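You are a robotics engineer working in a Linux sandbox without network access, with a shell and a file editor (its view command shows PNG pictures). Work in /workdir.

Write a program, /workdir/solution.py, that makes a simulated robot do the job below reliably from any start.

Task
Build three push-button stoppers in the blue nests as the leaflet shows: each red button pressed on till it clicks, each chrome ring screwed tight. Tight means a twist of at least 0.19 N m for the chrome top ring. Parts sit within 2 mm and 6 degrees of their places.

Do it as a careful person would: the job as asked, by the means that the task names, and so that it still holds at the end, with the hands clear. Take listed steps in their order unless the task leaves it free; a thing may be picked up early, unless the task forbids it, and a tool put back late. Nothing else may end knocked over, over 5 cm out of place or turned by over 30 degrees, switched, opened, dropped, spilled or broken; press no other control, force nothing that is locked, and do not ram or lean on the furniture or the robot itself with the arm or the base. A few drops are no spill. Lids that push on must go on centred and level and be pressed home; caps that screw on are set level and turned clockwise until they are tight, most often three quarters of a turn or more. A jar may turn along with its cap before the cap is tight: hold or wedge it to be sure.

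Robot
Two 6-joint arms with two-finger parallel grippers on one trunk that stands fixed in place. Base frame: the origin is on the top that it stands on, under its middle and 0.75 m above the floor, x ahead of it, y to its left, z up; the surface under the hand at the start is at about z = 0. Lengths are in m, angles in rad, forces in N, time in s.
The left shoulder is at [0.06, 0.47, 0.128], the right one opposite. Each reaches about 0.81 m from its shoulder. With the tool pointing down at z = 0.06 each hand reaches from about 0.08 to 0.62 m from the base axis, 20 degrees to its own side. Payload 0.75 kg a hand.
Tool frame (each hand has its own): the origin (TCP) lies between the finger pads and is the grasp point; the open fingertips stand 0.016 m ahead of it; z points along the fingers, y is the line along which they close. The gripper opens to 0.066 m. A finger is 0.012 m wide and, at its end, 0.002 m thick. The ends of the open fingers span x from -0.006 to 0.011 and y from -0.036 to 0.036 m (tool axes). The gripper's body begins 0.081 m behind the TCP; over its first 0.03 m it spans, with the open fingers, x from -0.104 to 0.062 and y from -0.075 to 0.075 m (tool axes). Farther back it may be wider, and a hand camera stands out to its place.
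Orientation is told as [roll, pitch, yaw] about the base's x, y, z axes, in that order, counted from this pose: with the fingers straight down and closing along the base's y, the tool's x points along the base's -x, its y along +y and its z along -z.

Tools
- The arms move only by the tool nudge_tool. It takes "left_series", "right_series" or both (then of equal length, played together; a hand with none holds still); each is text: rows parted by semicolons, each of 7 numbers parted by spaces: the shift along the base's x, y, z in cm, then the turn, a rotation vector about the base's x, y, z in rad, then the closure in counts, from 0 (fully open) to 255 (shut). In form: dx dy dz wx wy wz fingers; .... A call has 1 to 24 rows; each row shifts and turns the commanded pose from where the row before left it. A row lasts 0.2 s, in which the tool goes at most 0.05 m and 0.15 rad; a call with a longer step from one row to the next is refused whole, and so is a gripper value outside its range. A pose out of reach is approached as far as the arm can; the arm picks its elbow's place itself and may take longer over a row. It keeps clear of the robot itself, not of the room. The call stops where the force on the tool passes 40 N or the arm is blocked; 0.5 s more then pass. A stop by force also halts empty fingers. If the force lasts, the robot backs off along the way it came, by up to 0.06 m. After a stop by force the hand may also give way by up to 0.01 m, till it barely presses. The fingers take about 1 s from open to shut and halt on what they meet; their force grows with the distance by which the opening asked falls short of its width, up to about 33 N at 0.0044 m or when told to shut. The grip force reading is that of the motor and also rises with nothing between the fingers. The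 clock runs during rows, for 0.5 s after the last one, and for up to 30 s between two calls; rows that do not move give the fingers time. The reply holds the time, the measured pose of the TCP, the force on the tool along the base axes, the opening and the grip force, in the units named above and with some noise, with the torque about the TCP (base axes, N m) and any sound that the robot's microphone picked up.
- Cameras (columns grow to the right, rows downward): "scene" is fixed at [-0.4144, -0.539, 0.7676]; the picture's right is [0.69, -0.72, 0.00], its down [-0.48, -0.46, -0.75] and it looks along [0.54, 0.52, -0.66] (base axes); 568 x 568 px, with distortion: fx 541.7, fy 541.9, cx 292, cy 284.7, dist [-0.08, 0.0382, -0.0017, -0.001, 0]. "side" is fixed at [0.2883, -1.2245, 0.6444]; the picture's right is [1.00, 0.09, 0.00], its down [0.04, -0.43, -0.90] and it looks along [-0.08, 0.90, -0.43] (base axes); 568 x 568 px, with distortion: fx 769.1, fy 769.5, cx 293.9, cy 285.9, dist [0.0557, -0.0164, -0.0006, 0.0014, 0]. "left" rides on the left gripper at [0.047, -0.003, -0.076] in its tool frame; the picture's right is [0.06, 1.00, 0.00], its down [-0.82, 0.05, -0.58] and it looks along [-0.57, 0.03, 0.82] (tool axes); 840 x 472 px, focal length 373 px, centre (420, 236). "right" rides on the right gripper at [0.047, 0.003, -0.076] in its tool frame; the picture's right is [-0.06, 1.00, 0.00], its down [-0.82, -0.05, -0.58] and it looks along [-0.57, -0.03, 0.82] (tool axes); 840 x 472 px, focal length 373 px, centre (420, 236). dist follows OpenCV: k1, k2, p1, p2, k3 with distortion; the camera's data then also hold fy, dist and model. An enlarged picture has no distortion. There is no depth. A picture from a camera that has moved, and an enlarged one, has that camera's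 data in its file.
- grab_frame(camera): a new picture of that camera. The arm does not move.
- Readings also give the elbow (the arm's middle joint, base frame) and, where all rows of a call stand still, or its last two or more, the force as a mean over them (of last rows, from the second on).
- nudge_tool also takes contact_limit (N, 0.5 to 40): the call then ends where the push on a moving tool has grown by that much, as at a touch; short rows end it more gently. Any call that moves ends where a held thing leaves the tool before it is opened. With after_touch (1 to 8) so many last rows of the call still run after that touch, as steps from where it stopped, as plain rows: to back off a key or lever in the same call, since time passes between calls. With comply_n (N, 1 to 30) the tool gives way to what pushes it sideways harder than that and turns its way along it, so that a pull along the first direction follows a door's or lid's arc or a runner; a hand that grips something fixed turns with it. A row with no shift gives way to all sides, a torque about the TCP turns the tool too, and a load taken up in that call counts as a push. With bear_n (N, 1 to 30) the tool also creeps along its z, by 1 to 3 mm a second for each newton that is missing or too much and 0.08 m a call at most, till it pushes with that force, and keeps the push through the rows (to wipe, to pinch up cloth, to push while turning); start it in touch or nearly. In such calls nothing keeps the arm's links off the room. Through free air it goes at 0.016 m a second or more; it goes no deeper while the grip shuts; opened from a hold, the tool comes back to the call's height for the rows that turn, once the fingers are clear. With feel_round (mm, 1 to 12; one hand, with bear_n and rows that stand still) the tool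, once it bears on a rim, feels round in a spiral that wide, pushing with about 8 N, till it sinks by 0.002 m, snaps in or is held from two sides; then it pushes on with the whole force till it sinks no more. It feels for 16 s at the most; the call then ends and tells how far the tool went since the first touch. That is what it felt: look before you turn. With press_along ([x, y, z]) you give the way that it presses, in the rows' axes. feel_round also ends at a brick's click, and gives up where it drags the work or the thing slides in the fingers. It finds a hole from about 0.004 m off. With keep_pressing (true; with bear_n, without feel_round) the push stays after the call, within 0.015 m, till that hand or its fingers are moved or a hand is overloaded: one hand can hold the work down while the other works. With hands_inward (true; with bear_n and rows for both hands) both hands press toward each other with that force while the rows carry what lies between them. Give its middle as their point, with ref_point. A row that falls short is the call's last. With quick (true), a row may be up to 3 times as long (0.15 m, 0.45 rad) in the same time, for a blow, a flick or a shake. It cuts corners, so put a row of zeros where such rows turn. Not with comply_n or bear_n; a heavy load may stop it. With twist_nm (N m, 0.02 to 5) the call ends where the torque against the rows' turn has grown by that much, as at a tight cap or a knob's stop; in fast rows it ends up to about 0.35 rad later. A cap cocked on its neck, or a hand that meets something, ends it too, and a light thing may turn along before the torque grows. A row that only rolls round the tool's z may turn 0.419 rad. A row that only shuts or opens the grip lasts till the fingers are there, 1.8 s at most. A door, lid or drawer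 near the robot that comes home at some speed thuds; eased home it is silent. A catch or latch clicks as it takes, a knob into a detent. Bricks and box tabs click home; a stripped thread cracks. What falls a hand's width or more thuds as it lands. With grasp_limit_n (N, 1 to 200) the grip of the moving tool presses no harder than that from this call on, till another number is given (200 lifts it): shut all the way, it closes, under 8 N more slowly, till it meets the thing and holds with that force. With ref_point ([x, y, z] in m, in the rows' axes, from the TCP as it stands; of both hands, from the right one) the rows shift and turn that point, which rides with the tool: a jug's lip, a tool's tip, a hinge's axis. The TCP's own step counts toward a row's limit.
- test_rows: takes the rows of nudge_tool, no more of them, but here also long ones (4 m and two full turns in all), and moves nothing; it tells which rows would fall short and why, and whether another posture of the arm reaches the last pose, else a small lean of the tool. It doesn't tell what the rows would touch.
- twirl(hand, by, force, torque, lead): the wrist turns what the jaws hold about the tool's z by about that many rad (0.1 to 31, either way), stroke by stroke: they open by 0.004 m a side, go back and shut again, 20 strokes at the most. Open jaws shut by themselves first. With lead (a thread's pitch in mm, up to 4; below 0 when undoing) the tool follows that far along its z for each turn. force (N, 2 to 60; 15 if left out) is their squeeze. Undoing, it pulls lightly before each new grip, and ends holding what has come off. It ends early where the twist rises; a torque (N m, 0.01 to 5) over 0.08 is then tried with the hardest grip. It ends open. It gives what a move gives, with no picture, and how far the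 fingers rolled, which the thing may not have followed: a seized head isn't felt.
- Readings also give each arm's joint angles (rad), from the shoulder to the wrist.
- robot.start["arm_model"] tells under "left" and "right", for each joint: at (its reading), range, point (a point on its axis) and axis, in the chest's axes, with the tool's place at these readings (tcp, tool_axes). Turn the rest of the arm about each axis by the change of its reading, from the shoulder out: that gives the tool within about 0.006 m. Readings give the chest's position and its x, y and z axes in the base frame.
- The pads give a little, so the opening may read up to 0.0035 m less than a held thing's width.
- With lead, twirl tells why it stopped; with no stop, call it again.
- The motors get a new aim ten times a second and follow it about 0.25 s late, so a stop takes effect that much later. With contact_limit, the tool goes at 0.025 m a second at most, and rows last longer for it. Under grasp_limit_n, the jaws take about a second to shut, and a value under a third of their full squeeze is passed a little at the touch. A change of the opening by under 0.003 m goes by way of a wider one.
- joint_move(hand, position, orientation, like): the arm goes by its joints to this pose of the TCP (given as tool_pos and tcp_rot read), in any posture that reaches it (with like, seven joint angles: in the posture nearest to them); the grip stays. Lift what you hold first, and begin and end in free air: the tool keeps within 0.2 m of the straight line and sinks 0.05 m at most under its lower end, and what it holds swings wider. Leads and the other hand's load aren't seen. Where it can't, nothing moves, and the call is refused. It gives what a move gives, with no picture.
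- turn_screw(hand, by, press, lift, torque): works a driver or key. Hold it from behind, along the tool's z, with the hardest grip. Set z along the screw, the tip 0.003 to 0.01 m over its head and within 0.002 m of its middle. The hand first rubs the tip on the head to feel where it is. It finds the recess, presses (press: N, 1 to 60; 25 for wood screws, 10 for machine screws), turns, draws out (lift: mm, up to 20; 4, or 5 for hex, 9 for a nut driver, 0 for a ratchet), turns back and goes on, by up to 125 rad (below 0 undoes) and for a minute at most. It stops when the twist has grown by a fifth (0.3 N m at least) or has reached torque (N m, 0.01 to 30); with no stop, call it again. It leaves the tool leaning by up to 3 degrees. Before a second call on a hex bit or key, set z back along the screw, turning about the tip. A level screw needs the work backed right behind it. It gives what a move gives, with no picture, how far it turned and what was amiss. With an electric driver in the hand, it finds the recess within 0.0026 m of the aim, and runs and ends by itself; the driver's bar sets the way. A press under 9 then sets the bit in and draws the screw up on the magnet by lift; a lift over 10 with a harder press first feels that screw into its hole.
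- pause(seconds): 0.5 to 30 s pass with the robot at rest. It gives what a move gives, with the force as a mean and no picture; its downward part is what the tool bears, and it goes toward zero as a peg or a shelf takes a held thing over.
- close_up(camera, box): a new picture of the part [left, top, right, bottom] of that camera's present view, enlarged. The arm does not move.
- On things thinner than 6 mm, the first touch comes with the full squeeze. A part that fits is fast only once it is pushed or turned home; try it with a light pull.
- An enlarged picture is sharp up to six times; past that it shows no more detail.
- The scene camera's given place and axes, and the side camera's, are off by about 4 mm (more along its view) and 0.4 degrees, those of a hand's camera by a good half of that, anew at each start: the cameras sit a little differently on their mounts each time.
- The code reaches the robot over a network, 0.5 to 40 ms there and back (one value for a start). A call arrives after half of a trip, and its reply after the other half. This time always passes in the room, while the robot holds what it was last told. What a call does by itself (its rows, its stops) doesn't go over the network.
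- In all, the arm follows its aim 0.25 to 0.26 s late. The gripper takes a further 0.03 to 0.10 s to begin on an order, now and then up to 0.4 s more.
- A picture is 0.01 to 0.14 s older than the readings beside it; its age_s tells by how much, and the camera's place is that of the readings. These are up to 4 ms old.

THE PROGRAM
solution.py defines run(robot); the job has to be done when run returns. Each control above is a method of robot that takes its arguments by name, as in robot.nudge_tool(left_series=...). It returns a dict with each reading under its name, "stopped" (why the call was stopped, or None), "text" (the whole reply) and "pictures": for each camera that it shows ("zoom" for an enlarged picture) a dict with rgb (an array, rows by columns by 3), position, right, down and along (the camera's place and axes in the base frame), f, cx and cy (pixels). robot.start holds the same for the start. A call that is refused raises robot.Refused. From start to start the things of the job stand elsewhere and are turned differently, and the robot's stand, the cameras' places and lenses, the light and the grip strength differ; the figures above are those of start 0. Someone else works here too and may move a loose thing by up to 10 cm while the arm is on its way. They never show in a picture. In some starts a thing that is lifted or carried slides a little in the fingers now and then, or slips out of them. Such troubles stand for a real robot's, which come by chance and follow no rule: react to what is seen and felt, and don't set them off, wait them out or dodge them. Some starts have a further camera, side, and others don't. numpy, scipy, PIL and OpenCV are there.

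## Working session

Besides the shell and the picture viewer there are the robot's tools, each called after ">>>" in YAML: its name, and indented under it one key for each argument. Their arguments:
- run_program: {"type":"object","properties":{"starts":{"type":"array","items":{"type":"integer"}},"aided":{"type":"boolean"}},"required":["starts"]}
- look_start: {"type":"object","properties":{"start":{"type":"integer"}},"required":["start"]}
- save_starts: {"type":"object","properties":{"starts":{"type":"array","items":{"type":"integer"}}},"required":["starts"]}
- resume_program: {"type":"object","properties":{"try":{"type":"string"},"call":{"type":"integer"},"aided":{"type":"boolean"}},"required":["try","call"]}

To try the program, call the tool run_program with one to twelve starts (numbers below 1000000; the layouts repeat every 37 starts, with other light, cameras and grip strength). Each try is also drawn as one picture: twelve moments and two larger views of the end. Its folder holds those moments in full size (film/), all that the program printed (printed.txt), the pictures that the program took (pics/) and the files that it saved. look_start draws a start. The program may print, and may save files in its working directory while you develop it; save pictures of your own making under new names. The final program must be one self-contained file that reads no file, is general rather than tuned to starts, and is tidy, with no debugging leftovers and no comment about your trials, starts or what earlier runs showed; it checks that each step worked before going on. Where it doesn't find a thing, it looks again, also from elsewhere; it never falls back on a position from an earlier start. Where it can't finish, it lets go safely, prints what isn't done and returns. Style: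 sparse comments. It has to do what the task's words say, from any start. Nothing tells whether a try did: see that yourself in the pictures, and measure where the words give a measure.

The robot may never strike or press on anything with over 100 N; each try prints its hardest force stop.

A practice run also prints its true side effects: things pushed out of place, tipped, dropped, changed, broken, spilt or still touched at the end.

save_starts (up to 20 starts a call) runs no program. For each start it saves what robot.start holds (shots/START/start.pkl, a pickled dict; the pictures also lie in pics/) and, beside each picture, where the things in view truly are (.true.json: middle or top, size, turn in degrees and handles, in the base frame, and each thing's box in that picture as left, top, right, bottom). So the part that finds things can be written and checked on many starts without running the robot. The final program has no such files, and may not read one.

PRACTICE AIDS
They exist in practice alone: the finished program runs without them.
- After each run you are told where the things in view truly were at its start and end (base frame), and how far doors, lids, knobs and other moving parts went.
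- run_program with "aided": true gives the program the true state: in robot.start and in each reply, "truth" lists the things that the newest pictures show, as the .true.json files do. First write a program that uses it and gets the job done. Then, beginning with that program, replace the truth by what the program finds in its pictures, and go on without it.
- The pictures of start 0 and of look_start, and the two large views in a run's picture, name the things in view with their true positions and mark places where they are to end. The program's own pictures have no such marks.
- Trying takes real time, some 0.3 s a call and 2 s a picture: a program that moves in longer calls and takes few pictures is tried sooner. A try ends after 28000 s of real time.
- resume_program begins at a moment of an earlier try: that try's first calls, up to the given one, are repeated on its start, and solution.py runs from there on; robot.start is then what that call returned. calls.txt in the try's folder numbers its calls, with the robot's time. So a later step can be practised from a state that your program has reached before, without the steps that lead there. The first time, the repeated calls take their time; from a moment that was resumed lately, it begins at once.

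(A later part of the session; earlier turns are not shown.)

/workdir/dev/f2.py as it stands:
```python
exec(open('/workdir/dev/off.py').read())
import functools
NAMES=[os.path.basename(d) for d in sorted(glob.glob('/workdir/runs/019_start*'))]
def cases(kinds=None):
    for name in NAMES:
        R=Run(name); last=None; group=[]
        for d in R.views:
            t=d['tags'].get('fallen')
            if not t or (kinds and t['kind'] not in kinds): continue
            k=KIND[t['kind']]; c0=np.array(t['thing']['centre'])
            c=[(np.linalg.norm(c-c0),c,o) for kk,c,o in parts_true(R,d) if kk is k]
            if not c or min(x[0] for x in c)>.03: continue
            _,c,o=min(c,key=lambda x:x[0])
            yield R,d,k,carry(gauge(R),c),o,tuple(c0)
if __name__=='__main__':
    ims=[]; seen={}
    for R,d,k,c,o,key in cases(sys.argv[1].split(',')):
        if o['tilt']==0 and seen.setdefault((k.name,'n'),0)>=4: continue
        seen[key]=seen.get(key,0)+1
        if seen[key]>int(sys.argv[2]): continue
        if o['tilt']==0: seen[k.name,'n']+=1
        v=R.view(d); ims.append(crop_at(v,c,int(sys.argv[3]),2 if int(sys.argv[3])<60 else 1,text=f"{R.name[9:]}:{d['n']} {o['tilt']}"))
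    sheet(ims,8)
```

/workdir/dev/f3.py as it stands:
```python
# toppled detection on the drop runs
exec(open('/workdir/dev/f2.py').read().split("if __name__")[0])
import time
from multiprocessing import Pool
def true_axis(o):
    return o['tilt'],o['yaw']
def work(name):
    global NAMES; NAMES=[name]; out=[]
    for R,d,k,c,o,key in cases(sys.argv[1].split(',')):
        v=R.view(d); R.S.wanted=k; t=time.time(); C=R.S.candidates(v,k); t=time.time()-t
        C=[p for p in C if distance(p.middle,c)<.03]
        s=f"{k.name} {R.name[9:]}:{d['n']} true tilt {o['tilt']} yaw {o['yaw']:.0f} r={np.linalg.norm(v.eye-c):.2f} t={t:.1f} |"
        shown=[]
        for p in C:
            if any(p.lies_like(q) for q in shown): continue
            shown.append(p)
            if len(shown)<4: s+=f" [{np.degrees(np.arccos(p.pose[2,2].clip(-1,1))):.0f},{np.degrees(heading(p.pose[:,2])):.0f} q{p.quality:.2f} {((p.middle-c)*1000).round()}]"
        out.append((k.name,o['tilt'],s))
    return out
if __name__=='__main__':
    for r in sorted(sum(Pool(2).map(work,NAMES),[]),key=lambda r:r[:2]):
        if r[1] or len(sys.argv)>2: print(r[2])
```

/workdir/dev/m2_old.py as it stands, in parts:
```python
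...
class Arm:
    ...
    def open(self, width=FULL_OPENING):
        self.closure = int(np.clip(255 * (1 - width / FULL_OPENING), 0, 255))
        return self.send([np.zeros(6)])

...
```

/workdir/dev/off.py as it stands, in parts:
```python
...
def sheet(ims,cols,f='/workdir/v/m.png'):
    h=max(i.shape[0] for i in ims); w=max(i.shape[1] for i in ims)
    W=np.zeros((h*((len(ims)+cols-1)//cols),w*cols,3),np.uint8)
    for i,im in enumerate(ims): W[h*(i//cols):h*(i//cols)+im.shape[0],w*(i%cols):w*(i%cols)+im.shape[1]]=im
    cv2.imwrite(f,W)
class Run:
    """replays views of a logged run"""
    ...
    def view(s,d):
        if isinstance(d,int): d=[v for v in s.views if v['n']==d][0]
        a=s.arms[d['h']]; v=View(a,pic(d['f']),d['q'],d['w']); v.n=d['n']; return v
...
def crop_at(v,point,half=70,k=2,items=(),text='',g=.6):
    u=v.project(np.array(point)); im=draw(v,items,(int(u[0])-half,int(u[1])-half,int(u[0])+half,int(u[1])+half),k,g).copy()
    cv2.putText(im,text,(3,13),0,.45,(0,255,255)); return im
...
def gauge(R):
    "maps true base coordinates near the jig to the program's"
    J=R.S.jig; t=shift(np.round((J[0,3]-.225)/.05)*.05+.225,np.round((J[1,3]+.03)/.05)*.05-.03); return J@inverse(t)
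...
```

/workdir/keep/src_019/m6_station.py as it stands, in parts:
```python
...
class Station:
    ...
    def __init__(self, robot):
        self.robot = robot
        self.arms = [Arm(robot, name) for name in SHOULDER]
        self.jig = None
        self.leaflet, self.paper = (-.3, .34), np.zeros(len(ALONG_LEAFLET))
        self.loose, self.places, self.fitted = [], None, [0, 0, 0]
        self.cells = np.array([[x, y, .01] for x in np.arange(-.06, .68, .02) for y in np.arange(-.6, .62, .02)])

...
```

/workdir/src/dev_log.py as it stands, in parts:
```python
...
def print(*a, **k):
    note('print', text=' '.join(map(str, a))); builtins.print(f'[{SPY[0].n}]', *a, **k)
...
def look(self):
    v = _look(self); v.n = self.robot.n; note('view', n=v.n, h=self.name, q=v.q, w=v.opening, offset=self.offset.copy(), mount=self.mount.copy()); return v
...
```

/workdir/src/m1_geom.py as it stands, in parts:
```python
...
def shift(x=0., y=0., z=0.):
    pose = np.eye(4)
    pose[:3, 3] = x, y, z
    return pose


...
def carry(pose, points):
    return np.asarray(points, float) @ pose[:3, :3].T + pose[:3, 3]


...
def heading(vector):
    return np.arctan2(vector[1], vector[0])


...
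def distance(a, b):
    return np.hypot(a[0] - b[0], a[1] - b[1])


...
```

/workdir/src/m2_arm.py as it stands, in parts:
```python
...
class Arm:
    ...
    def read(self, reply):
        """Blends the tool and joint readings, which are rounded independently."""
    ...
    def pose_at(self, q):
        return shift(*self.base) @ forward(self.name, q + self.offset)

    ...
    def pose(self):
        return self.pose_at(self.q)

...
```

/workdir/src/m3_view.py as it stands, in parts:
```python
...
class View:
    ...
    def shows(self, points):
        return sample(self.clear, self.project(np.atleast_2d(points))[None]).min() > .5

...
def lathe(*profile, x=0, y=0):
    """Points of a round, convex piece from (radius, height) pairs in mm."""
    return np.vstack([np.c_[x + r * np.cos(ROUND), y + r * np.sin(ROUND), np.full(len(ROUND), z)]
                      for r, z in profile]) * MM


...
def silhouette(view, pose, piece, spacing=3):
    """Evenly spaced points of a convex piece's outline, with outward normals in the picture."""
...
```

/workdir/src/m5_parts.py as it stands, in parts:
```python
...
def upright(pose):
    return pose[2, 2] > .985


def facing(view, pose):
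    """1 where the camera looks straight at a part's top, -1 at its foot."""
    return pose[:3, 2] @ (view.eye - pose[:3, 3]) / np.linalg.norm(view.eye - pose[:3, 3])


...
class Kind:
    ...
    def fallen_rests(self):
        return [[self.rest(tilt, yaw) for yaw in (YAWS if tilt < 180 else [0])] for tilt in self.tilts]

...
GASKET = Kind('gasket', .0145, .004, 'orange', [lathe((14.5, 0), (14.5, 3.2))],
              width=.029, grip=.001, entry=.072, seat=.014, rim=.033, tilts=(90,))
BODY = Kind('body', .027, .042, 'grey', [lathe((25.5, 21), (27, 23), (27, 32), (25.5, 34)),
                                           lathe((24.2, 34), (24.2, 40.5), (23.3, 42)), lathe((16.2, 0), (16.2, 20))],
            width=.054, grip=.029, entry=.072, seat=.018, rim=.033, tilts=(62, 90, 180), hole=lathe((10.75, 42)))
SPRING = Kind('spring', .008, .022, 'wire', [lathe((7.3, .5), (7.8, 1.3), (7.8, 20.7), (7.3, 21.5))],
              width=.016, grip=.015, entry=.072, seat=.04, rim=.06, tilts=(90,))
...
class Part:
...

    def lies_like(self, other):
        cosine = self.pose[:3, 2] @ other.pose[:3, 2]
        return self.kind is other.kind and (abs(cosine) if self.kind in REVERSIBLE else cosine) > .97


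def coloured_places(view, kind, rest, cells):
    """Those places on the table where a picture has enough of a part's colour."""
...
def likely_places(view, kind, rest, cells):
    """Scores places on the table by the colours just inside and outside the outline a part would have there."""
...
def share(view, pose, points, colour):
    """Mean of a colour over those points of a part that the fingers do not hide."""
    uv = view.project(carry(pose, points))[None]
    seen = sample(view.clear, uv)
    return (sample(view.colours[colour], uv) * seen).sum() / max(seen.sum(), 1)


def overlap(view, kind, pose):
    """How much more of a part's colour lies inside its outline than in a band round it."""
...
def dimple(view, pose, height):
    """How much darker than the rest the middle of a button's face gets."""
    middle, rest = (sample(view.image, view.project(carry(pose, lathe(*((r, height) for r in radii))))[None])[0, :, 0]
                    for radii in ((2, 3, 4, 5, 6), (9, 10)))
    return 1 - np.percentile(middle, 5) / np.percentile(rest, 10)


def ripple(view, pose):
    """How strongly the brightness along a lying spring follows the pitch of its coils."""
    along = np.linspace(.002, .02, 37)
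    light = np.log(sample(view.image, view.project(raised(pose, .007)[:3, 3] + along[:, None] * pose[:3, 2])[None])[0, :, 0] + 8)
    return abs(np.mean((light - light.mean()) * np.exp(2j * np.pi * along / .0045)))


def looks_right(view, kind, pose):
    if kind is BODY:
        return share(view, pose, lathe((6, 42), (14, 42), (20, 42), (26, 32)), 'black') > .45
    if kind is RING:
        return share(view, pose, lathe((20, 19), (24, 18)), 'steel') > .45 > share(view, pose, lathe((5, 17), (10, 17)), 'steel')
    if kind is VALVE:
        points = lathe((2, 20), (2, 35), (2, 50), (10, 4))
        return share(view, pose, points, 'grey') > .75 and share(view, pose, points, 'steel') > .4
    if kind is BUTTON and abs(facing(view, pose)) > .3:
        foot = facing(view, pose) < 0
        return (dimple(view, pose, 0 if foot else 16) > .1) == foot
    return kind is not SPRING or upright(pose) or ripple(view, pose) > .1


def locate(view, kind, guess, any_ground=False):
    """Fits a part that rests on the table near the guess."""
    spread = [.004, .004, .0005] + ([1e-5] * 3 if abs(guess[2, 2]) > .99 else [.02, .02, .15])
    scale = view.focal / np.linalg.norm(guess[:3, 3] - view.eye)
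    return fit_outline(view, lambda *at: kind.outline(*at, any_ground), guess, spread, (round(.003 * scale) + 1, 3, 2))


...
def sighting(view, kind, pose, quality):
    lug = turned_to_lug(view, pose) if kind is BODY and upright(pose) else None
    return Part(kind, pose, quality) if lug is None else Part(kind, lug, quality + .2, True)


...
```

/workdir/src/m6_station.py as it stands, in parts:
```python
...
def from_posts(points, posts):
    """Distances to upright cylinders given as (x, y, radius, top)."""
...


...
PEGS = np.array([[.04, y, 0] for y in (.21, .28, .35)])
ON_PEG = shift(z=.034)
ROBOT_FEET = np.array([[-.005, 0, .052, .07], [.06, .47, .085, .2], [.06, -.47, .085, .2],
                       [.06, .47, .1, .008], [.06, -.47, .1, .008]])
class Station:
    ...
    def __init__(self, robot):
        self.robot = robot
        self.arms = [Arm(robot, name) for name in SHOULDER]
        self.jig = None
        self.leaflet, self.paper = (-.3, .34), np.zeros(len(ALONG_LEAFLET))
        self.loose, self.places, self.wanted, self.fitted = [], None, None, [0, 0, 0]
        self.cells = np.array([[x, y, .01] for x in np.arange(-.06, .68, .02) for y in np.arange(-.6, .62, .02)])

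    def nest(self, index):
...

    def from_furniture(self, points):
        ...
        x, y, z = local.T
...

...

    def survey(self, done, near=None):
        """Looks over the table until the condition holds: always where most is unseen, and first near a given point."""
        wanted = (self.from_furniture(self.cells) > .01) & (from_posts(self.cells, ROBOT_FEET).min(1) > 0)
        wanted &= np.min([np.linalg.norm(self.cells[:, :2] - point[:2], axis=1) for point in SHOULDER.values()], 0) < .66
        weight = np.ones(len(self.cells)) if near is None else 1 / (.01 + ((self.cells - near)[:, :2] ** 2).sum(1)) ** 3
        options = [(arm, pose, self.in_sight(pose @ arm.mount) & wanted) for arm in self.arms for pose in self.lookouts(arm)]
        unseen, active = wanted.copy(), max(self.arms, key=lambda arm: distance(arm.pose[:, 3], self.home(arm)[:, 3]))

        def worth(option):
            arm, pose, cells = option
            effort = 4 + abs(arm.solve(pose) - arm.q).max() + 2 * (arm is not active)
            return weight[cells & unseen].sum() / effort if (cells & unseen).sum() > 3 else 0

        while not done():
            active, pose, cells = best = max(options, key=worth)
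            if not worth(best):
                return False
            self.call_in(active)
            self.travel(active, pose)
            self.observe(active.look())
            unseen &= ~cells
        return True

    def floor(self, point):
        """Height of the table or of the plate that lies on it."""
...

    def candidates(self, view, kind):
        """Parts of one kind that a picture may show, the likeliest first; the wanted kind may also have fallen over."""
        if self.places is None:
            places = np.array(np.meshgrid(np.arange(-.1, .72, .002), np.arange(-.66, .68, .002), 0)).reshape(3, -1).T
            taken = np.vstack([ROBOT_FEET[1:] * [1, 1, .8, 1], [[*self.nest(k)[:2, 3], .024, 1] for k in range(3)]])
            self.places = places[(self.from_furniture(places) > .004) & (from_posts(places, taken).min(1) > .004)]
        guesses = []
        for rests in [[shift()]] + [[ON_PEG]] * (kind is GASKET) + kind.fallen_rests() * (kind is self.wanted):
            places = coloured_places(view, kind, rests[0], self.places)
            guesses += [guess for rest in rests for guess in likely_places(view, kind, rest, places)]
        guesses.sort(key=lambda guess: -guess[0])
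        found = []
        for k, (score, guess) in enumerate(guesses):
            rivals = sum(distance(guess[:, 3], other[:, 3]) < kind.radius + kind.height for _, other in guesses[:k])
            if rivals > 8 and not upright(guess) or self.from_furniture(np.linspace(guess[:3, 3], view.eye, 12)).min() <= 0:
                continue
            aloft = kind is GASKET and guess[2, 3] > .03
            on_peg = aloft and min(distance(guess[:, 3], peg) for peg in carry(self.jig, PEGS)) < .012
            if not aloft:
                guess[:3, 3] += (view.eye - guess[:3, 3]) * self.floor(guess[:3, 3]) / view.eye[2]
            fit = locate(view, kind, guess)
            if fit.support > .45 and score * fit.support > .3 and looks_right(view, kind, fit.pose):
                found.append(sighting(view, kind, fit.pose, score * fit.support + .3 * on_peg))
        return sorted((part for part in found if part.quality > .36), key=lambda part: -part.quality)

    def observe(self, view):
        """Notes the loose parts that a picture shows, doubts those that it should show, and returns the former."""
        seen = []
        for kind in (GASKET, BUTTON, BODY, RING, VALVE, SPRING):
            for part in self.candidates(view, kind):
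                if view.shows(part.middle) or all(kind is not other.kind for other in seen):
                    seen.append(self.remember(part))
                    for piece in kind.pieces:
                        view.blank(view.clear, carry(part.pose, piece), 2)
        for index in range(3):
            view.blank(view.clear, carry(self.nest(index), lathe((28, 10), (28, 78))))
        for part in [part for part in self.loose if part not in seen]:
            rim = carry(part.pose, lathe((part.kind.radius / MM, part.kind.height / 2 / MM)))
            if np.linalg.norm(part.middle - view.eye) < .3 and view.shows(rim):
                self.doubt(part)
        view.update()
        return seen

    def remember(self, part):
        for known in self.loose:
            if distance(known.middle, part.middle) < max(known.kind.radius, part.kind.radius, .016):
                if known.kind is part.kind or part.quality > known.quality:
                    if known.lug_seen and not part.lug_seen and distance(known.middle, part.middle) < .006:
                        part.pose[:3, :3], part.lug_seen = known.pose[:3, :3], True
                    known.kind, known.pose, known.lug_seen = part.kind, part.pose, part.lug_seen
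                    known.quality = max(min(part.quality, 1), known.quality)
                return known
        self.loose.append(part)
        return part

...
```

```bash
cd /workdir; python3 - <<'E'
p='src/m5_parts.py'; s=open(p).read()
s=s.replace("    return 1 - np.percentile(middle, 5) / np.percentile(rest, 10)","    return 1 - np.percentile(middle + 8, 5) / np.percentile(rest + 8, 10)")
s=s.replace("0 if foot else 16) > .1) == foot","0 if foot else 16) > .25) == foot")
s=s.replace('''    if kind is BODY:
        return share(view, pose, lathe((6, 42), (14, 42), (20, 42), (26, 32)), 'black') > .45''','''    if kind is BODY:
        return share(view, pose, lathe((6, 42), (14, 42), (20, 42), (26, 32)) if upright(pose) else lathe((12, 26)), 'black') > .45''')
open(p,'w').write(s)
p='src/m6_station.py'; s=open(p).read()
a=s.index("    def candidates("); b=s.index("    def observe(")
s=s[:a]+'''    def guesses(self, view, kind, rests):
        """Scored poses at which a picture may show a part in one of these rests."""
        if self.places is None:
            places = np.array(np.meshgrid(np.arange(-.1, .72, .002), np.arange(-.66, .68, .002), 0)).reshape(3, -1).T
            taken = np.vstack([ROBOT_FEET[1:] * [1, 1, .8, 1], [[*self.nest(k)[:2, 3], .024, 1] for k in range(3)]])
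            self.places = places[(self.from_furniture(places) > .004) & (from_posts(places, taken).min(1) > .004)]
        places = coloured_places(view, kind, rests[0], self.places)
        for rest in rests:
            for score, guess in likely_places(view, kind, rest, places):
                if self.from_furniture(np.linspace(guess[:3, 3], view.eye, 12)).min() > 0:
                    if rest is not ON_PEG:
                        guess[:3, 3] += (view.eye - guess[:3, 3]) * self.floor(guess[:3, 3]) / view.eye[2]
                    yield score, guess

    def standing_parts(self, view, kind):
        for rest in [ON_PEG] * (kind is GASKET) + [shift()]:
            for score, guess in self.guesses(view, kind, [rest]):
                on_peg = rest is ON_PEG and min(distance(guess[:, 3], peg) for peg in carry(self.jig, PEGS)) < .012
                fit = locate(view, kind, guess)
                if fit.support > .45 and score * fit.support > .3 and looks_right(view, kind, fit.pose):
                    yield sighting(view, kind, fit.pose, score * fit.support + .3 * on_peg)

    def fallen_parts(self, view, kind):
        rated = [Part(kind, guess, overlap(view, kind, guess)) for rests in kind.fallen_rests()
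                 for _, guess in self.guesses(view, kind, rests)]
        rated = sorted((part for part in rated if part.quality > .45), key=lambda part: -part.quality)
        for k, part in enumerate(rated):
            if sum(part.meets(other) for other in rated[:k]) < 6:
                fit = locate(view, kind, part.pose)
                if fit.support > .25 and looks_right(view, kind, fit.pose):
                    yield Part(kind, fit.pose, overlap(view, kind, fit.pose) - .3 * (1 - fit.support))

    def candidates(self, view, kind):
        """Parts of one kind that a picture may show, the likeliest first; those of the wanted kind may have fallen over."""
        found = [part for part in self.standing_parts(view, kind) if part.quality > .36]
        fallen = [part for part in self.fallen_parts(view, kind) if part.quality > .45] if kind is self.wanted else []
        for part in sorted(fallen, key=lambda part: -part.quality):
            rivals = [other for other in found if part.meets(other)]
            if all(upright(other.pose) and not other.lug_seen and overlap(view, kind, other.pose) < part.quality for other in rivals):
                found = [other for other in found if other not in rivals] + [part]
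        return sorted(found, key=lambda part: -part.quality)

'''+s[b:]
s=s.replace("            if distance(known.middle, part.middle) < max(known.kind.radius, part.kind.radius, .016):","            if known.meets(part):")
open(p,'w').write(s)
p='src/m5_parts.py'; s=open(p).read()
s=s.replace('''    def lies_like(self, other):''','''    def meets(self, other):
        return distance(self.middle, other.middle) < max(self.kind.radius, other.kind.radius, .016)

    def lies_like(self, other):''')
open(p,'w').write(s)
E
time python3 dev/f3.py valve,spring,gasket,button,body | cut -c1-120
```

```text
body 3:235 true tilt 62 yaw 32 r=0.17 t=1.1 | [63,-84 q0.62 [-2.  3.  3.]]
body 3:237 true tilt 62 yaw 32 r=0.17 t=3.2 | [61,-85 q0.83 [-2.  1.  3.]]
body 3:240 true tilt 62 yaw 32 r=0.19 t=6.1 | [62,-84 q0.69 [-2. -0.  3.]]
body 3:242 true tilt 62 yaw 32 r=0.29 t=3.3 | [61,-85 q0.66 [-1.  1.  3.]]
body 5:409 true tilt 62 yaw -58 r=0.29 t=4.0 | [62,-122 q0.57 [3. 2. 3.]]
body 5:411 true tilt 62 yaw -58 r=0.20 t=3.2 | [62,-121 q0.65 [3. 0. 3.]]
body 5:206 true tilt 90 yaw -165 r=0.17 t=1.2 | [90,103 q0.68 [-0.  3.  3.]]
body 5:208 true tilt 90 yaw -165 r=0.17 t=2.2 | [61,116 q0.60 [-2.  8.  1.]]
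body 5:211 true tilt 90 yaw -165 r=0.18 t=3.5 |
body 5:213 true tilt 90 yaw -165 r=0.29 t=2.0 |
body 14:256 true tilt 180 yaw -162 r=0.17 t=1.8 | [180,48 q0.61 [-1.  4. -0.]]
body 14:258 true tilt 180 yaw -162 r=0.17 t=2.5 | [180,-77 q0.67 [-1.  6. -1.]]
body 14:261 true tilt 180 yaw -162 r=0.18 t=5.5 | [180,-54 q0.56 [-4.  0. -0.]]
body 14:263 true tilt 180 yaw -162 r=0.29 t=2.2 | [62,37 q0.46 [-1.  2.  3.]]
body 14:481 true tilt 180 yaw -161 r=0.17 t=2.4 | [180,-119 q0.64 [-1.  3. -0.]]
body 14:483 true tilt 180 yaw -161 r=0.17 t=3.1 | [180,-105 q0.62 [-0.  5. -0.]]
body 14:486 true tilt 180 yaw -161 r=0.18 t=6.5 |
body 14:488 true tilt 180 yaw -161 r=0.29 t=3.1 | [180,-52 q0.55 [-2.  4. -0.]]
body 16:366 true tilt 180 yaw -19 r=0.17 t=1.6 | [180,62 q0.70 [-0. -4.  1.]]
body 16:368 true tilt 180 yaw -19 r=0.17 t=1.0 | [180,-47 q0.70 [-2. -2. -0.]]
body 16:371 true tilt 180 yaw -19 r=0.18 t=5.4 | [180,16 q0.55 [  1. -10.  -0.]]
body 16:373 true tilt 180 yaw -19 r=0.29 t=2.5 | [62,172 q0.58 [ 6. -5.  3.]]
button 16:453 true tilt 86 yaw 0 r=0.18 t=0.4 | [86,-89 q0.90 [0. 0. 1.]]
button 16:455 true tilt 86 yaw 0 r=0.18 t=0.4 | [86,-89 q0.93 [0. 1. 1.]]
button 16:458 true tilt 86 yaw 0 r=0.18 t=0.6 | [87,-89 q0.92 [-0.  1.  1.]]
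button 16:460 true tilt 86 yaw 0 r=0.30 t=0.7 | [0,-73 q0.82 [ 1.  5. -6.]]
button 14:118 true tilt 89 yaw 36 r=0.29 t=1.0 | [87,125 q0.95 [0. 1. 1.]]
button 14:120 true tilt 89 yaw 36 r=0.20 t=0.5 | [88,128 q0.95 [-1.  0.  0.]]
button 5:309 true tilt 165 yaw -50 r=0.18 t=0.6 | [180,13 q0.78 [ 1.  1. -3.]]
button 5:311 true tilt 165 yaw -50 r=0.18 t=0.8 | [180,63 q0.80 [-0.  1. -3.]]
button 5:314 true tilt 165 yaw -50 r=0.19 t=0.6 | [89,133 q0.75 [ 0. -0.  3.]]
button 5:316 true tilt 165 yaw -50 r=0.30 t=0.4 | [88,-146 q0.74 [-2. -1.  3.]]
button 0:195 true tilt 180 yaw 26 r=0.18 t=0.3 | [180,149 q0.88 [-1. -1.  0.]]
button 0:197 true tilt 180 yaw 26 r=0.18 t=0.6 | [180,130 q0.81 [-0. -0. -1.]]
button 0:200 true tilt 180 yaw 26 r=0.19 t=0.5 | [180,99 q0.87 [-1.  0.  0.]]
button 0:202 true tilt 180 yaw 26 r=0.30 t=0.3 | [180,77 q0.89 [-2. -1.  0.]]
button 0:355 true tilt 180 yaw 26 r=0.18 t=0.6 | [180,31 q0.87 [-1. -1. -0.]]
button 0:357 true tilt 180 yaw 26 r=0.18 t=0.8 | [180,131 q0.83 [-1. -0. -0.]]
button 0:360 true tilt 180 yaw 26 r=0.18 t=0.8 | [180,-141 q0.88 [-1.  0.  0.]]
button 0:362 true tilt 180 yaw 26 r=0.30 t=0.6 | [180,22 q0.91 [-2. -1.  0.]]
button 19:332 true tilt 180 yaw 98 r=0.18 t=0.4 | [180,-62 q0.79 [ 1. -2. -0.]]
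button 19:334 true tilt 180 yaw 98 r=0.18 t=0.2 | [180,83 q0.83 [ 1. -1. -0.]]
button 19:337 true tilt 180 yaw 98 r=0.19 t=0.2 | [180,146 q0.65 [ 0. -2. -0.]]
button 19:339 true tilt 180 yaw 98 r=0.30 t=0.2 | [180,51 q0.70 [ 0. -2. -0.]]
button 3:407 true tilt 180 yaw 169 r=0.18 t=0.5 | [180,-77 q0.89 [-0.  1.  0.]]
button 3:409 true tilt 180 yaw 169 r=0.18 t=0.6 | [180,98 q0.83 [-0.  1. -0.]]
button 3:412 true tilt 180 yaw 169 r=0.19 t=0.4 | [180,-133 q0.83 [-1.  1.  0.]]
button 3:414 true tilt 180 yaw 169 r=0.30 t=0.5 | [180,18 q0.91 [-1.  0.  0.]]
gasket 14:285 true tilt 14 yaw 36 r=0.18 t=0.5 | [0,-86 q0.63 [ 0. -1. -3.]]
gasket 14:287 true tilt 14 yaw 36 r=0.18 t=0.3 | [0,-124 q0.82 [ 0.  1. -3.]]
gasket 14:290 true tilt 14 yaw 36 r=0.19 t=0.6 | [0,-114 q0.39 [-2. -2. -3.]]
gasket 14:292 true tilt 14 yaw 36 r=0.30 t=0.4 | [90,-61 q0.82 [-6.  5.  9.]]
gasket 3:464 true tilt 18 yaw -29 r=0.19 t=0.5 | [0,70 q0.84 [ 2. -1. -4.]]
gasket 3:466 true tilt 18 yaw -29 r=0.19 t=0.5 | [0,61 q0.73 [ 1.  1. -4.]]
gasket 3:469 true tilt 18 yaw -29 r=0.20 t=0.5 | [0,86 q0.58 [ 1. -3. -4.]]
gasket 3:471 true tilt 18 yaw -29 r=0.30 t=1.0 | [89,-165 q0.87 [-6. -1.  9.]]
gasket 19:229 true tilt 42 yaw -117 r=0.18 t=0.5 | [0,44 q0.65 [ 3. -2. -3.]]
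gasket 19:231 true tilt 42 yaw -117 r=0.18 t=0.4 |
gasket 19:234 true tilt 42 yaw -117 r=0.19 t=0.3 | [92,-154 q0.70 [4. 2. 9.]]
gasket 19:237 true tilt 42 yaw -117 r=0.20 t=0.6 | [0,-170 q0.41 [ 2. -0. -3.]]
gasket 0:443 true tilt 90 yaw -5 r=0.18 t=0.3 | [89,86 q0.74 [ 0. -0.  1.]]
gasket 0:445 true tilt 90 yaw -5 r=0.18 t=0.3 | [91,85 q0.82 [ 0. -0.  1.]]
gasket 0:448 true tilt 90 yaw -5 r=0.19 t=0.5 | [90,86 q0.85 [0. 1. 0.]]
gasket 0:469 true tilt 90 yaw -143 r=0.18 t=0.3 |
gasket 16:337 true tilt 166 yaw -75 r=0.18 t=0.6 | [0,-20 q0.85 [ 0. -1. -4.]]
gasket 16:339 true tilt 166 yaw -75 r=0.19 t=0.7 | [0,-55 q0.92 [ 0.  0. -4.]]
gasket 16:342 true tilt 166 yaw -75 r=0.20 t=0.6 | [0,19 q0.75 [-2. -3. -4.]]
gasket 16:344 true tilt 166 yaw -75 r=0.30 t=0.3 | [89,157 q0.76 [-6.  4.  9.]]
gasket 14:313 true tilt 171 yaw 174 r=0.19 t=0.5 | [0,166 q0.59 [ 0.  0. -2.]]
gasket 14:315 true tilt 171 yaw 174 r=0.19 t=0.5 | [0,93 q0.65 [ 1.  1. -2.]]
gasket 14:318 true tilt 171 yaw 174 r=0.20 t=0.6 |
gasket 14:320 true tilt 171 yaw 174 r=0.30 t=0.6 | [0,55 q0.48 [ 2. -1. -2.]]
gasket 12:274 true tilt 180 yaw -39 r=0.19 t=0.5 | [0,-43 q1.00 [-1. -0. -0.]]
gasket 12:276 true tilt 180 yaw -39 r=0.19 t=0.4 | [0,75 q1.00 [-1. -0. -0.]]
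gasket 12:279 true tilt 180 yaw -39 r=0.20 t=0.7 | [0,-95 q0.63 [-1.  0. -0.]]
gasket 12:281 true tilt 180 yaw -39 r=0.31 t=0.6 | [0,-44 q0.73 [-1.  0. -0.]]
gasket 3:377 true tilt 180 yaw 99 r=0.19 t=0.3 | [0,-32 q0.99 [ 0. -1. -0.]]
gasket 3:379 true tilt 180 yaw 99 r=0.19 t=0.4 | [0,101 q0.98 [ 0. -1. -0.]]
gasket 3:382 true tilt 180 yaw 99 r=0.20 t=0.5 | [0,166 q0.66 [-0. -1. -0.]]
gasket 3:384 true tilt 180 yaw 99 r=0.30 t=0.5 | [0,-43 q0.68 [ 1. -0. -0.]]
gasket 9:161 true tilt 180 yaw -122 r=0.18 t=0.3 | [0,-1 q0.94 [-1.  0. -0.]]
gasket 9:163 true tilt 180 yaw -122 r=0.18 t=0.3 | [0,47 q0.97 [-1. -0. -0.]]
gasket 9:166 true tilt 180 yaw -122 r=0.19 t=0.5 | [0,-92 q0.74 [-1.  0. -0.]]
gasket 9:168 true tilt 180 yaw -122 r=0.30 t=0.5 | [0,-21 q0.66 [-1.  0. -0.]]
spring 12:157 true tilt 90 yaw -114 r=0.18 t=0.9 | [90,142 q0.46 [ 1.  1. -0.]]
spring 12:159 true tilt 90 yaw -114 r=0.19 t=1.3 | [90,-35 q0.47 [-0.  0. -0.]]
spring 12:162 true tilt 90 yaw -114 r=0.19 t=1.2 | [90,-22 q0.59 [ 0.  0. -0.]]
spring 12:164 true tilt 90 yaw -114 r=0.30 t=1.1 | [90,-24 q0.50 [ 0.  0. -0.]]
spring 14:142 true tilt 90 yaw 101 r=0.18 t=1.1 | [90,11 q0.58 [ 1.  1. -0.]]
spring 14:144 true tilt 90 yaw 101 r=0.18 t=1.2 | [90,19 q0.64 [-0.  1. -0.]]
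spring 14:147 true tilt 90 yaw 101 r=0.18 t=1.1 | [90,-169 q0.56 [ 1. -2. -0.]]
spring 14:149 true tilt 90 yaw 101 r=0.30 t=1.2 | [90,13 q0.51 [-0.  0. -0.]]
spring 19:259 true tilt 90 yaw 166 r=0.19 t=1.4 |
spring 19:261 true tilt 90 yaw 166 r=0.18 t=1.2 |
spring 19:264 true tilt 90 yaw 166 r=0.20 t=1.5 |
spring 19:266 true tilt 90 yaw 166 r=0.30 t=1.5 | [90,74 q0.47 [ 1. -0. -0.]]
spring 19:287 true tilt 90 yaw 26 r=0.19 t=0.9 | [90,-62 q0.60 [ 4.  2. -0.]]
spring 19:289 true tilt 90 yaw 26 r=0.19 t=1.0 | [90,-56 q0.58 [ 0.  0. -0.]]
spring 19:292 true tilt 90 yaw 26 r=0.20 t=1.0 | [90,118 q0.55 [ 1. -2. -0.]]
spring 19:294 true tilt 90 yaw 26 r=0.30 t=1.0 |
spring 3:293 true tilt 90 yaw -62 r=0.19 t=1.0 | [90,29 q0.56 [ 2. -2. -0.]]
spring 3:295 true tilt 90 yaw -62 r=0.19 t=0.7 | [90,-149 q0.72 [ 1. -0. -0.]]
spring 3:297 true tilt 90 yaw -62 r=0.30 t=1.0 | [90,24 q0.58 [ 2. -1. -0.]]
spring 3:299 true tilt 90 yaw -62 r=0.20 t=0.4 | [90,-153 q0.54 [ 2. -0. -0.]]
spring 5:235 true tilt 90 yaw -35 r=0.30 t=1.0 | [90,62 q0.51 [ 1.  0. -0.]]
spring 5:237 true tilt 90 yaw -35 r=0.20 t=1.4 |
spring 9:346 true tilt 90 yaw 105 r=0.18 t=1.0 | [90,17 q0.52 [ 1. -5. -0.]]
spring 9:348 true tilt 90 yaw 105 r=0.18 t=1.4 | [90,-165 q0.47 [ 0.  0. -0.]]
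spring 9:351 true tilt 90 yaw 105 r=0.18 t=0.8 | [90,-162 q0.49 [-1. -1. -0.]]
spring 9:353 true tilt 90 yaw 105 r=0.29 t=1.0 |
spring 9:405 true tilt 90 yaw 45 r=0.18 t=0.5 | [90,-46 q0.46 [ 0.  1. -0.]]
spring 9:407 true tilt 90 yaw 45 r=0.18 t=1.3 | [90,138 q0.49 [-3. -3. -0.]]
spring 9:410 true tilt 90 yaw 45 r=0.19 t=0.6 | [90,-46 q0.63 [-1. -0. -0.]]
spring 9:412 true tilt 90 yaw 45 r=0.29 t=1.1 | [90,136 q0.53 [-3. -2. -0.]]
spring 0:167 true tilt 180 yaw 147 r=0.18 t=0.8 | [0,-165 q0.74 [-1. -1. -0.]]
spring 0:169 true tilt 180 yaw 147 r=0.18 t=1.1 | [0,-80 q0.86 [-1. -1. -0.]]
spring 0:172 true tilt 180 yaw 147 r=0.18 t=1.1 | [0,165 q0.96 [-1. -1.  0.]]
spring 0:174 true tilt 180 yaw 147 r=0.30 t=1.2 | [0,111 q1.00 [-2. -2.  0.]]
spring 0:384 true tilt 180 yaw -47 r=0.18 t=1.6 | [0,-112 q0.82 [ 0.  1. -0.]]
spring 0:386 true tilt 180 yaw -47 r=0.18 t=1.0 | [0,-104 q0.90 [-0.  1. -0.]]
spring 0:389 true tilt 180 yaw -47 r=0.18 t=1.5 | [0,-151 q0.98 [-0.  0. -0.]]
spring 0:391 true tilt 180 yaw -47 r=0.29 t=1.5 | [0,-74 q0.88 [-0.  0. -0.]]
valve 3:349 true tilt 94 yaw -42 r=0.18 t=1.6 | [98,57 q0.57 [-0. -3. -1.]]
valve 3:351 true tilt 94 yaw -42 r=0.18 t=0.8 | [98,58 q0.72 [ 0. -1. -2.]]
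valve 3:354 true tilt 94 yaw -42 r=0.18 t=2.2 | [100,58 q0.52 [-0. -3. -3.]]
valve 3:356 true tilt 94 yaw -42 r=0.30 t=2.0 |
valve 9:190 true tilt 94 yaw 40 r=0.17 t=0.6 |
valve 9:192 true tilt 94 yaw 40 r=0.17 t=0.8 |
valve 9:195 true tilt 94 yaw 40 r=0.18 t=1.2 |
valve 9:197 true tilt 94 yaw 40 r=0.29 t=1.3 |
valve 0:146 true tilt 100 yaw 63 r=0.29 t=0.8 |
valve 0:226 true tilt 100 yaw -28 r=0.18 t=1.0 | [103,-85 q0.86 [-0. -0. -1.]]
valve 0:228 true tilt 100 yaw -28 r=0.18 t=0.7 | [97,-87 q0.90 [-1. -1.  2.]]
valve 0:231 true tilt 100 yaw -28 r=0.18 t=2.7 | [102,-87 q0.70 [-1. -0. -1.]]
valve 0:233 true tilt 100 yaw -28 r=0.30 t=1.4 | [100,-86 q0.85 [-1. -1.  0.]]
valve 14:342 true tilt 100 yaw 125 r=0.18 t=1.7 | [101,23 q0.64 [-1. -1. -0.]]
valve 14:344 true tilt 100 yaw 125 r=0.18 t=1.2 | [99,23 q0.78 [0. 0. 1.]]
valve 14:347 true tilt 100 yaw 125 r=0.18 t=0.7 | [99,23 q0.64 [-1. -0.  1.]]
valve 14:371 true tilt 100 yaw -150 r=0.18 t=0.2 | [99,138 q0.80 [ 1. -0.  1.]]
valve 14:373 true tilt 100 yaw -150 r=0.18 t=0.6 | [103,137 q0.85 [ 0.  1. -1.]]
valve 14:376 true tilt 100 yaw -150 r=0.19 t=1.7 | [102,139 q0.65 [-0. -3. -1.]]
valve 14:378 true tilt 100 yaw -150 r=0.30 t=0.5 | [100,138 q0.65 [1. 0. 0.]]
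valve 16:147 true tilt 100 yaw 157 r=0.19 t=1.0 |
valve 16:149 true tilt 100 yaw 157 r=0.29 t=0.3 | [101,50 q0.85 [ 1. -2. -0.]]
valve 16:423 true tilt 100 yaw -14 r=0.18 t=0.3 | [103,-104 q0.87 [ 0.  0. -1.]]
valve 16:425 true tilt 100 yaw -14 r=0.19 t=0.9 | [97,-104 q0.92 [-0. -1.  2.]]
valve 16:428 true tilt 100 yaw -14 r=0.19 t=2.3 | [100,-104 q0.50 [-0. -2.  0.]]
valve 16:430 true tilt 100 yaw -14 r=0.29 t=1.1 | [100,-104 q0.84 [ 1. -1.  0.]]
valve 19:171 true tilt 100 yaw 134 r=0.18 t=1.0 | [101,-121 q0.75 [ 2.  0. -0.]]
valve 19:173 true tilt 100 yaw 134 r=0.18 t=0.7 | [99,-122 q0.83 [2. 1. 1.]]
valve 19:176 true tilt 100 yaw 134 r=0.18 t=1.9 | [100,-122 q0.62 [ 1. -1.  0.]]
valve 19:178 true tilt 100 yaw 134 r=0.30 t=1.9 | [100,-123 q0.77 [ 1. -2.  0.]]
valve 19:362 true tilt 100 yaw 134 r=0.18 t=1.0 | [103,-121 q0.81 [ 2.  0. -1.]]
valve 19:364 true tilt 100 yaw 134 r=0.17 t=0.8 | [99,-122 q0.81 [2. 1. 1.]]
valve 19:367 true tilt 100 yaw 134 r=0.18 t=1.6 | [100,-122 q0.65 [ 1. -1.  0.]]
valve 19:369 true tilt 100 yaw 134 r=0.30 t=1.3 | [101,-119 q0.72 [ 3. -1. -1.]]
valve 5:339 true tilt 100 yaw 144 r=0.18 t=1.5 | [101,-119 q0.79 [-0.  1. -0.]]
valve 5:341 true tilt 100 yaw 144 r=0.18 t=1.2 | [97,-120 q0.96 [-1.  1.  2.]]
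valve 5:344 true tilt 100 yaw 144 r=0.18 t=2.3 | [100,-120 q0.81 [0. 1. 0.]]
valve 5:346 true tilt 100 yaw 144 r=0.30 t=1.5 | [100,-120 q0.71 [-0.  1.  0.]]
real	3m13.123s
user	5m54.107s
sys	0m1.253s
```

```bash
cd /workdir; python3 - <<'E'
p='src/m6_station.py'; s=open(p).read()
s=s.replace("self.loose, self.places, self.wanted, self.fitted = [], None, None, [0, 0, 0]","self.loose, self.places, self.fitted = [], None, [0, 0, 0]")
s=s.replace('''    def candidates(self, view, kind):
        """Parts of one kind that a picture may show, the likeliest first; those of the wanted kind may have fallen over."""''','''    def candidates(self, view, kind, may_lie):
        """Parts of one kind that a picture may show, the likeliest first."""''')
s=s.replace("if part.quality > .45] if kind is self.wanted else []","if part.quality > .45] if may_lie else []")
s=s.replace('''    def observe(self, view):
        """Notes the loose parts that a picture shows, doubts those that it should show, and returns the former."""''','''    def observe(self, view, missing=None):
        """Notes the loose parts that a picture shows, doubts those that it should show, and returns the former.

        Parts of the missing kind are also sought as they would lie after a fall."""''')
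s=s.replace("for part in self.candidates(view, kind):","for part in self.candidates(view, kind, kind is missing):")
s=s.replace("        for part in [part for part in self.loose if part not in seen]:","        for part in [part for part in self.loose if part not in seen and (upright(part.pose) or part.kind is missing)]:")
s=s.replace("def survey(self, done, near=None):","def survey(self, done, near=None, missing=None):").replace("self.observe(active.look())","self.observe(active.look(), missing)")
s=s.replace('''                    if rest is not ON_PEG:
                        guess[:3, 3] += (view.eye - guess[:3, 3]) * self.floor(guess[:3, 3]) / view.eye[2]
                    yield score, guess''','''                    rise = (view.eye - guess[:3, 3]) / (view.eye[2] - guess[2, 3])
                    floor = 0 if rest is ON_PEG else self.floor(carry(guess, [0, 0, kind.height / 2]) + .006 * rise)
                    yield score, shift(*floor * rise) @ guess''')
s=s.replace('''                if fit.support > .25 and looks_right(view, kind, fit.pose):
                    yield Part(kind, fit.pose, overlap(view, kind, fit.pose) - .3 * (1 - fit.support))''','''                if fit.support > .25 and looks_right(view, kind, fit.pose):
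                    unsupported = max((.65 if kind is SPRING else 1) - fit.support, .1)
                    yield Part(kind, fit.pose, overlap(view, kind, fit.pose) - .3 * unsupported)''')
open(p,'w').write(s)
p='src/m5_parts.py'; s=open(p).read()
s=s.replace("return kind is not SPRING or upright(pose) or ripple(view, pose) > .1","return kind is not SPRING or upright(pose) or abs(facing(view, pose)) > .7 or ripple(view, pose) > .1")
open(p,'w').write(s)
E
sed -i 's/R.S.wanted=k; //; s/R.S.candidates(v,k)/R.S.candidates(v,k,True)/' dev/f3.py
cat > dev/f8.py <<'E'
exec(open('/workdir/dev/off.py').read())
ims=[]
for name in ('018_start18','012_start18'):
    R=Run(name); k=SPRING; c=carry(gauge(R),[.364,-.139,.012]); print(R.S.jig[:2,3],[o for o in R.truth.values() if 'spring' in o['name'] and distance(o['centre'],c)<.02][:1])
    n=0
    for d in R.views:
        tool=R.arms[d['h']].pose_at(d['q'])
        if np.linalg.norm(tool[:3,3]-c)>.25: continue
        v=R.view(d)
        if not v.shows(c) or n>=12: continue
        if name[2]=='8' and d['n']>600 and d['n']%3: continue
        n+=1
        C=[p for p in R.S.candidates(v,k,True) if distance(p.middle,c)<.02]
        print(d['n'],'r %.2f'%np.linalg.norm(v.eye-c),[f"{np.degrees(np.arccos(p.pose[2,2].clip(-1,1))):.0f},{np.degrees(heading(p.pose[:,2])):.0f} q{p.quality:.2f} {((p.middle-c)*1000).round()}" for p in C])
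        ims.append(crop_at(v,c,50,2,[(k.outline,p.pose,(0,0,255)) for p in C],text=str(d['n'])))
sheet(ims,8)
E
python3 dev/f8.py
```

```text
[0.3 0. ] [{'name': 'small steel spring', 'centre': [0.364, -0.139, 0.008], 'size': [0.017, 0.017, 0.022], 'yaw': -1.0, 'tilt': 90, 'foot_top_z': [-0.004, 0.02]}]
7 r 0.30 ['90,-88 q0.48 [ 1. -1. -4.]']
36 r 0.30 ['0,-169 q0.43 [-0.  3. -1.]']
38 r 0.29 ['90,-91 q0.53 [ 1. -0. -4.]']
125 r 0.24 []
141 r 0.22 ['90,91 q0.50 [ 1. -1. -4.]']
159 r 0.26 ['90,-82 q0.71 [ 1. -1. -4.]']
179 r 0.25 ['90,90 q0.70 [-0. -0. -4.]']
230 r 0.19 ['90,-88 q0.62 [ 1. -2. -4.]']
234 r 0.19 ['90,91 q0.64 [ 1. -2. -4.]']
247 r 0.21 ['90,-101 q0.55 [ 1. -1. -4.]']
264 r 0.24 ['90,-91 q0.60 [-0.  0. -4.]']
268 r 0.23 []
[0.3 0. ] [{'name': 'small steel spring', 'centre': [0.364, -0.139, 0.008], 'size': [0.017, 0.017, 0.022], 'yaw': -1.0, 'tilt': 90, 'foot_top_z': [-0.004, 0.02]}]
7 r 0.30 ['90,-93 q0.47 [-0. -1. -4.]']
11 r 0.26 []
36 r 0.30 ['0,154 q0.37 [ 0.  3. -1.]']
38 r 0.29 ['90,-83 q0.52 [ 1. -1. -4.]']
94 r 0.32 ['90,85 q0.63 [ 2. -0. -4.]']
111 r 0.30 ['90,-92 q0.60 [-0.  0. -4.]']
153 r 0.20 ['90,90 q0.52 [ 1. -1. -4.]']
155 r 0.28 []
159 r 0.19 []
163 r 0.18 ['90,93 q0.52 [ 1. -0. -4.]']
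165 r 0.19 ['90,-99 q0.61 [ 1. -0. -4.]']
```

View /workdir/v/m.png

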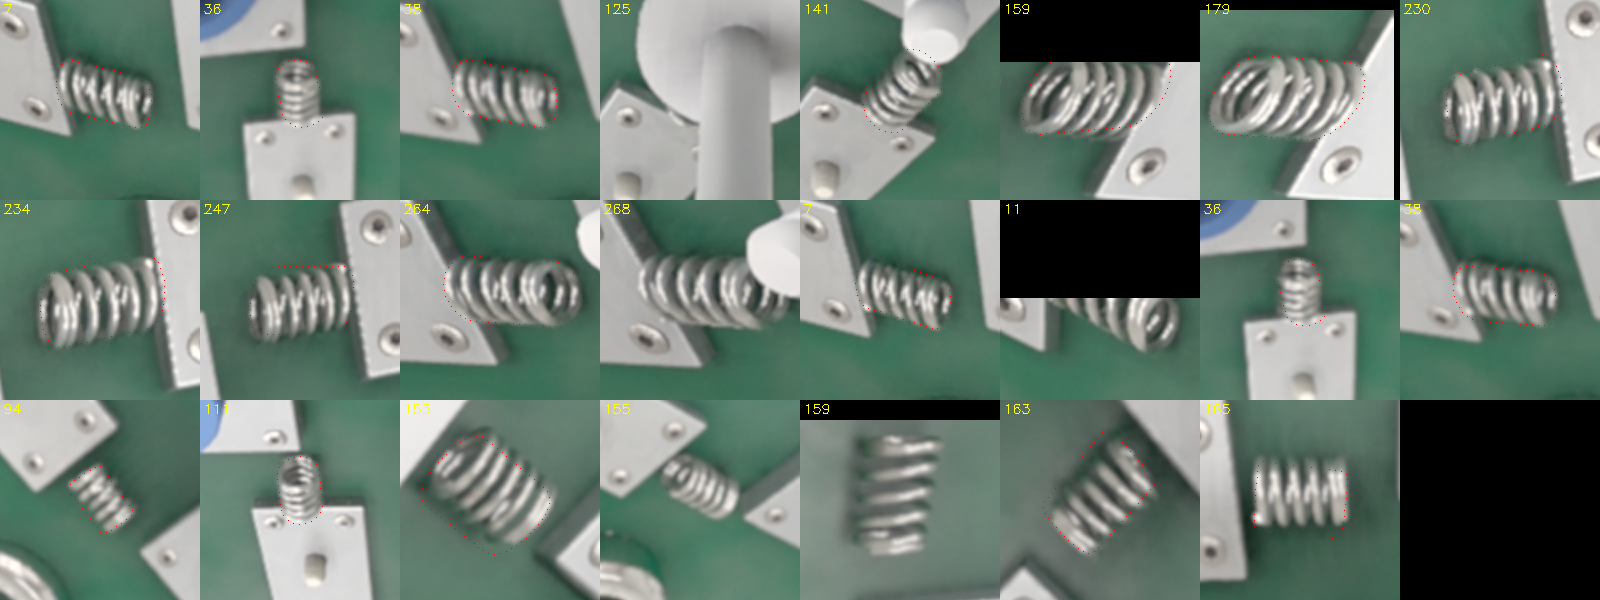

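```bash
cd /workdir; cat > dev/f9.py <<'E'
exec(open('/workdir/dev/f2.py').read().split("if __name__")[0])
k=SPRING
def show(R,d,c,yaw):
    v=R.view(d); pose=shift(c[0],c[1])@k.rest(90,yaw); fit=locate(v,k,pose)
    cells=np.array(np.meshgrid(np.arange(-.01,.01,.002)+c[0],np.arange(-.01,.01,.002)+c[1],0)).reshape(3,-1).T
    sc=likely_places(v,k,k.rest(90,yaw),cells)
    print(R.name,d['n'],'score %.2f ov(guess) %.2f | ov %.2f sup %.2f rip %.2f'%(sc[0][0] if sc else 0,overlap(v,k,sc[0][1]) if sc else 0,overlap(v,k,fit.pose),fit.support,ripple(v,fit.pose)))
for R,d,k,c,o,key in cases(['spring']):
    if o['tilt']==90 and d['n'] in (259,261,264,294,353,157,405): show(R,d,c,np.radians(o['yaw']+90))
R=Run('012_start18'); show(R,[d for d in R.views if d['n']==159][0],carry(gauge(R),[.364,-.139,.008]),np.pi/2)
ims=[]
R=Run('018_start18')
for d in R.views:
    c=carry(R.S.jig,[.04,-.21,.01]); tool=R.arms[d['h']].pose_at(d['q'])
    if np.linalg.norm(tool[:3,3]-c)>.2 or len(ims)>=8 or d['n']%4: continue
    v=R.view(d)
    if v.shows(c): ims.append(crop_at(v,c,50,3,[(lambda v,p:[(*silhouette(v,p,lathe((3.5,6),(3.5,18))),0,0)],R.S.jig@shift(.04,-.21),(0,0,255))],text=str(d['n'])))
sheet(ims,4)
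E
python3 dev/f9.py
```

```text
019_start12 157 score 0.56 ov(guess) 0.68 | ov 0.64 sup 0.42 rip 0.33
019_start19 259 score 0.55 ov(guess) 0.60 | ov 0.58 sup 0.32 rip 0.37
019_start19 261 score 0.55 ov(guess) 0.42 | ov 0.65 sup 0.28 rip 0.30
019_start19 264 score 0.51 ov(guess) 0.65 | ov 0.66 sup 0.45 rip 0.23
019_start19 294 score 0.50 ov(guess) 0.32 | ov 0.61 sup 0.48 rip 0.16
019_start9 353 score 0.49 ov(guess) 0.35 | ov 0.42 sup 0.40 rip 0.32
019_start9 405 score 0.56 ov(guess) 0.66 | ov 0.67 sup 0.27 rip 0.18
012_start18 159 score 0.66 ov(guess) 0.69 | ov 0.63 sup 0.31 rip 0.29
```

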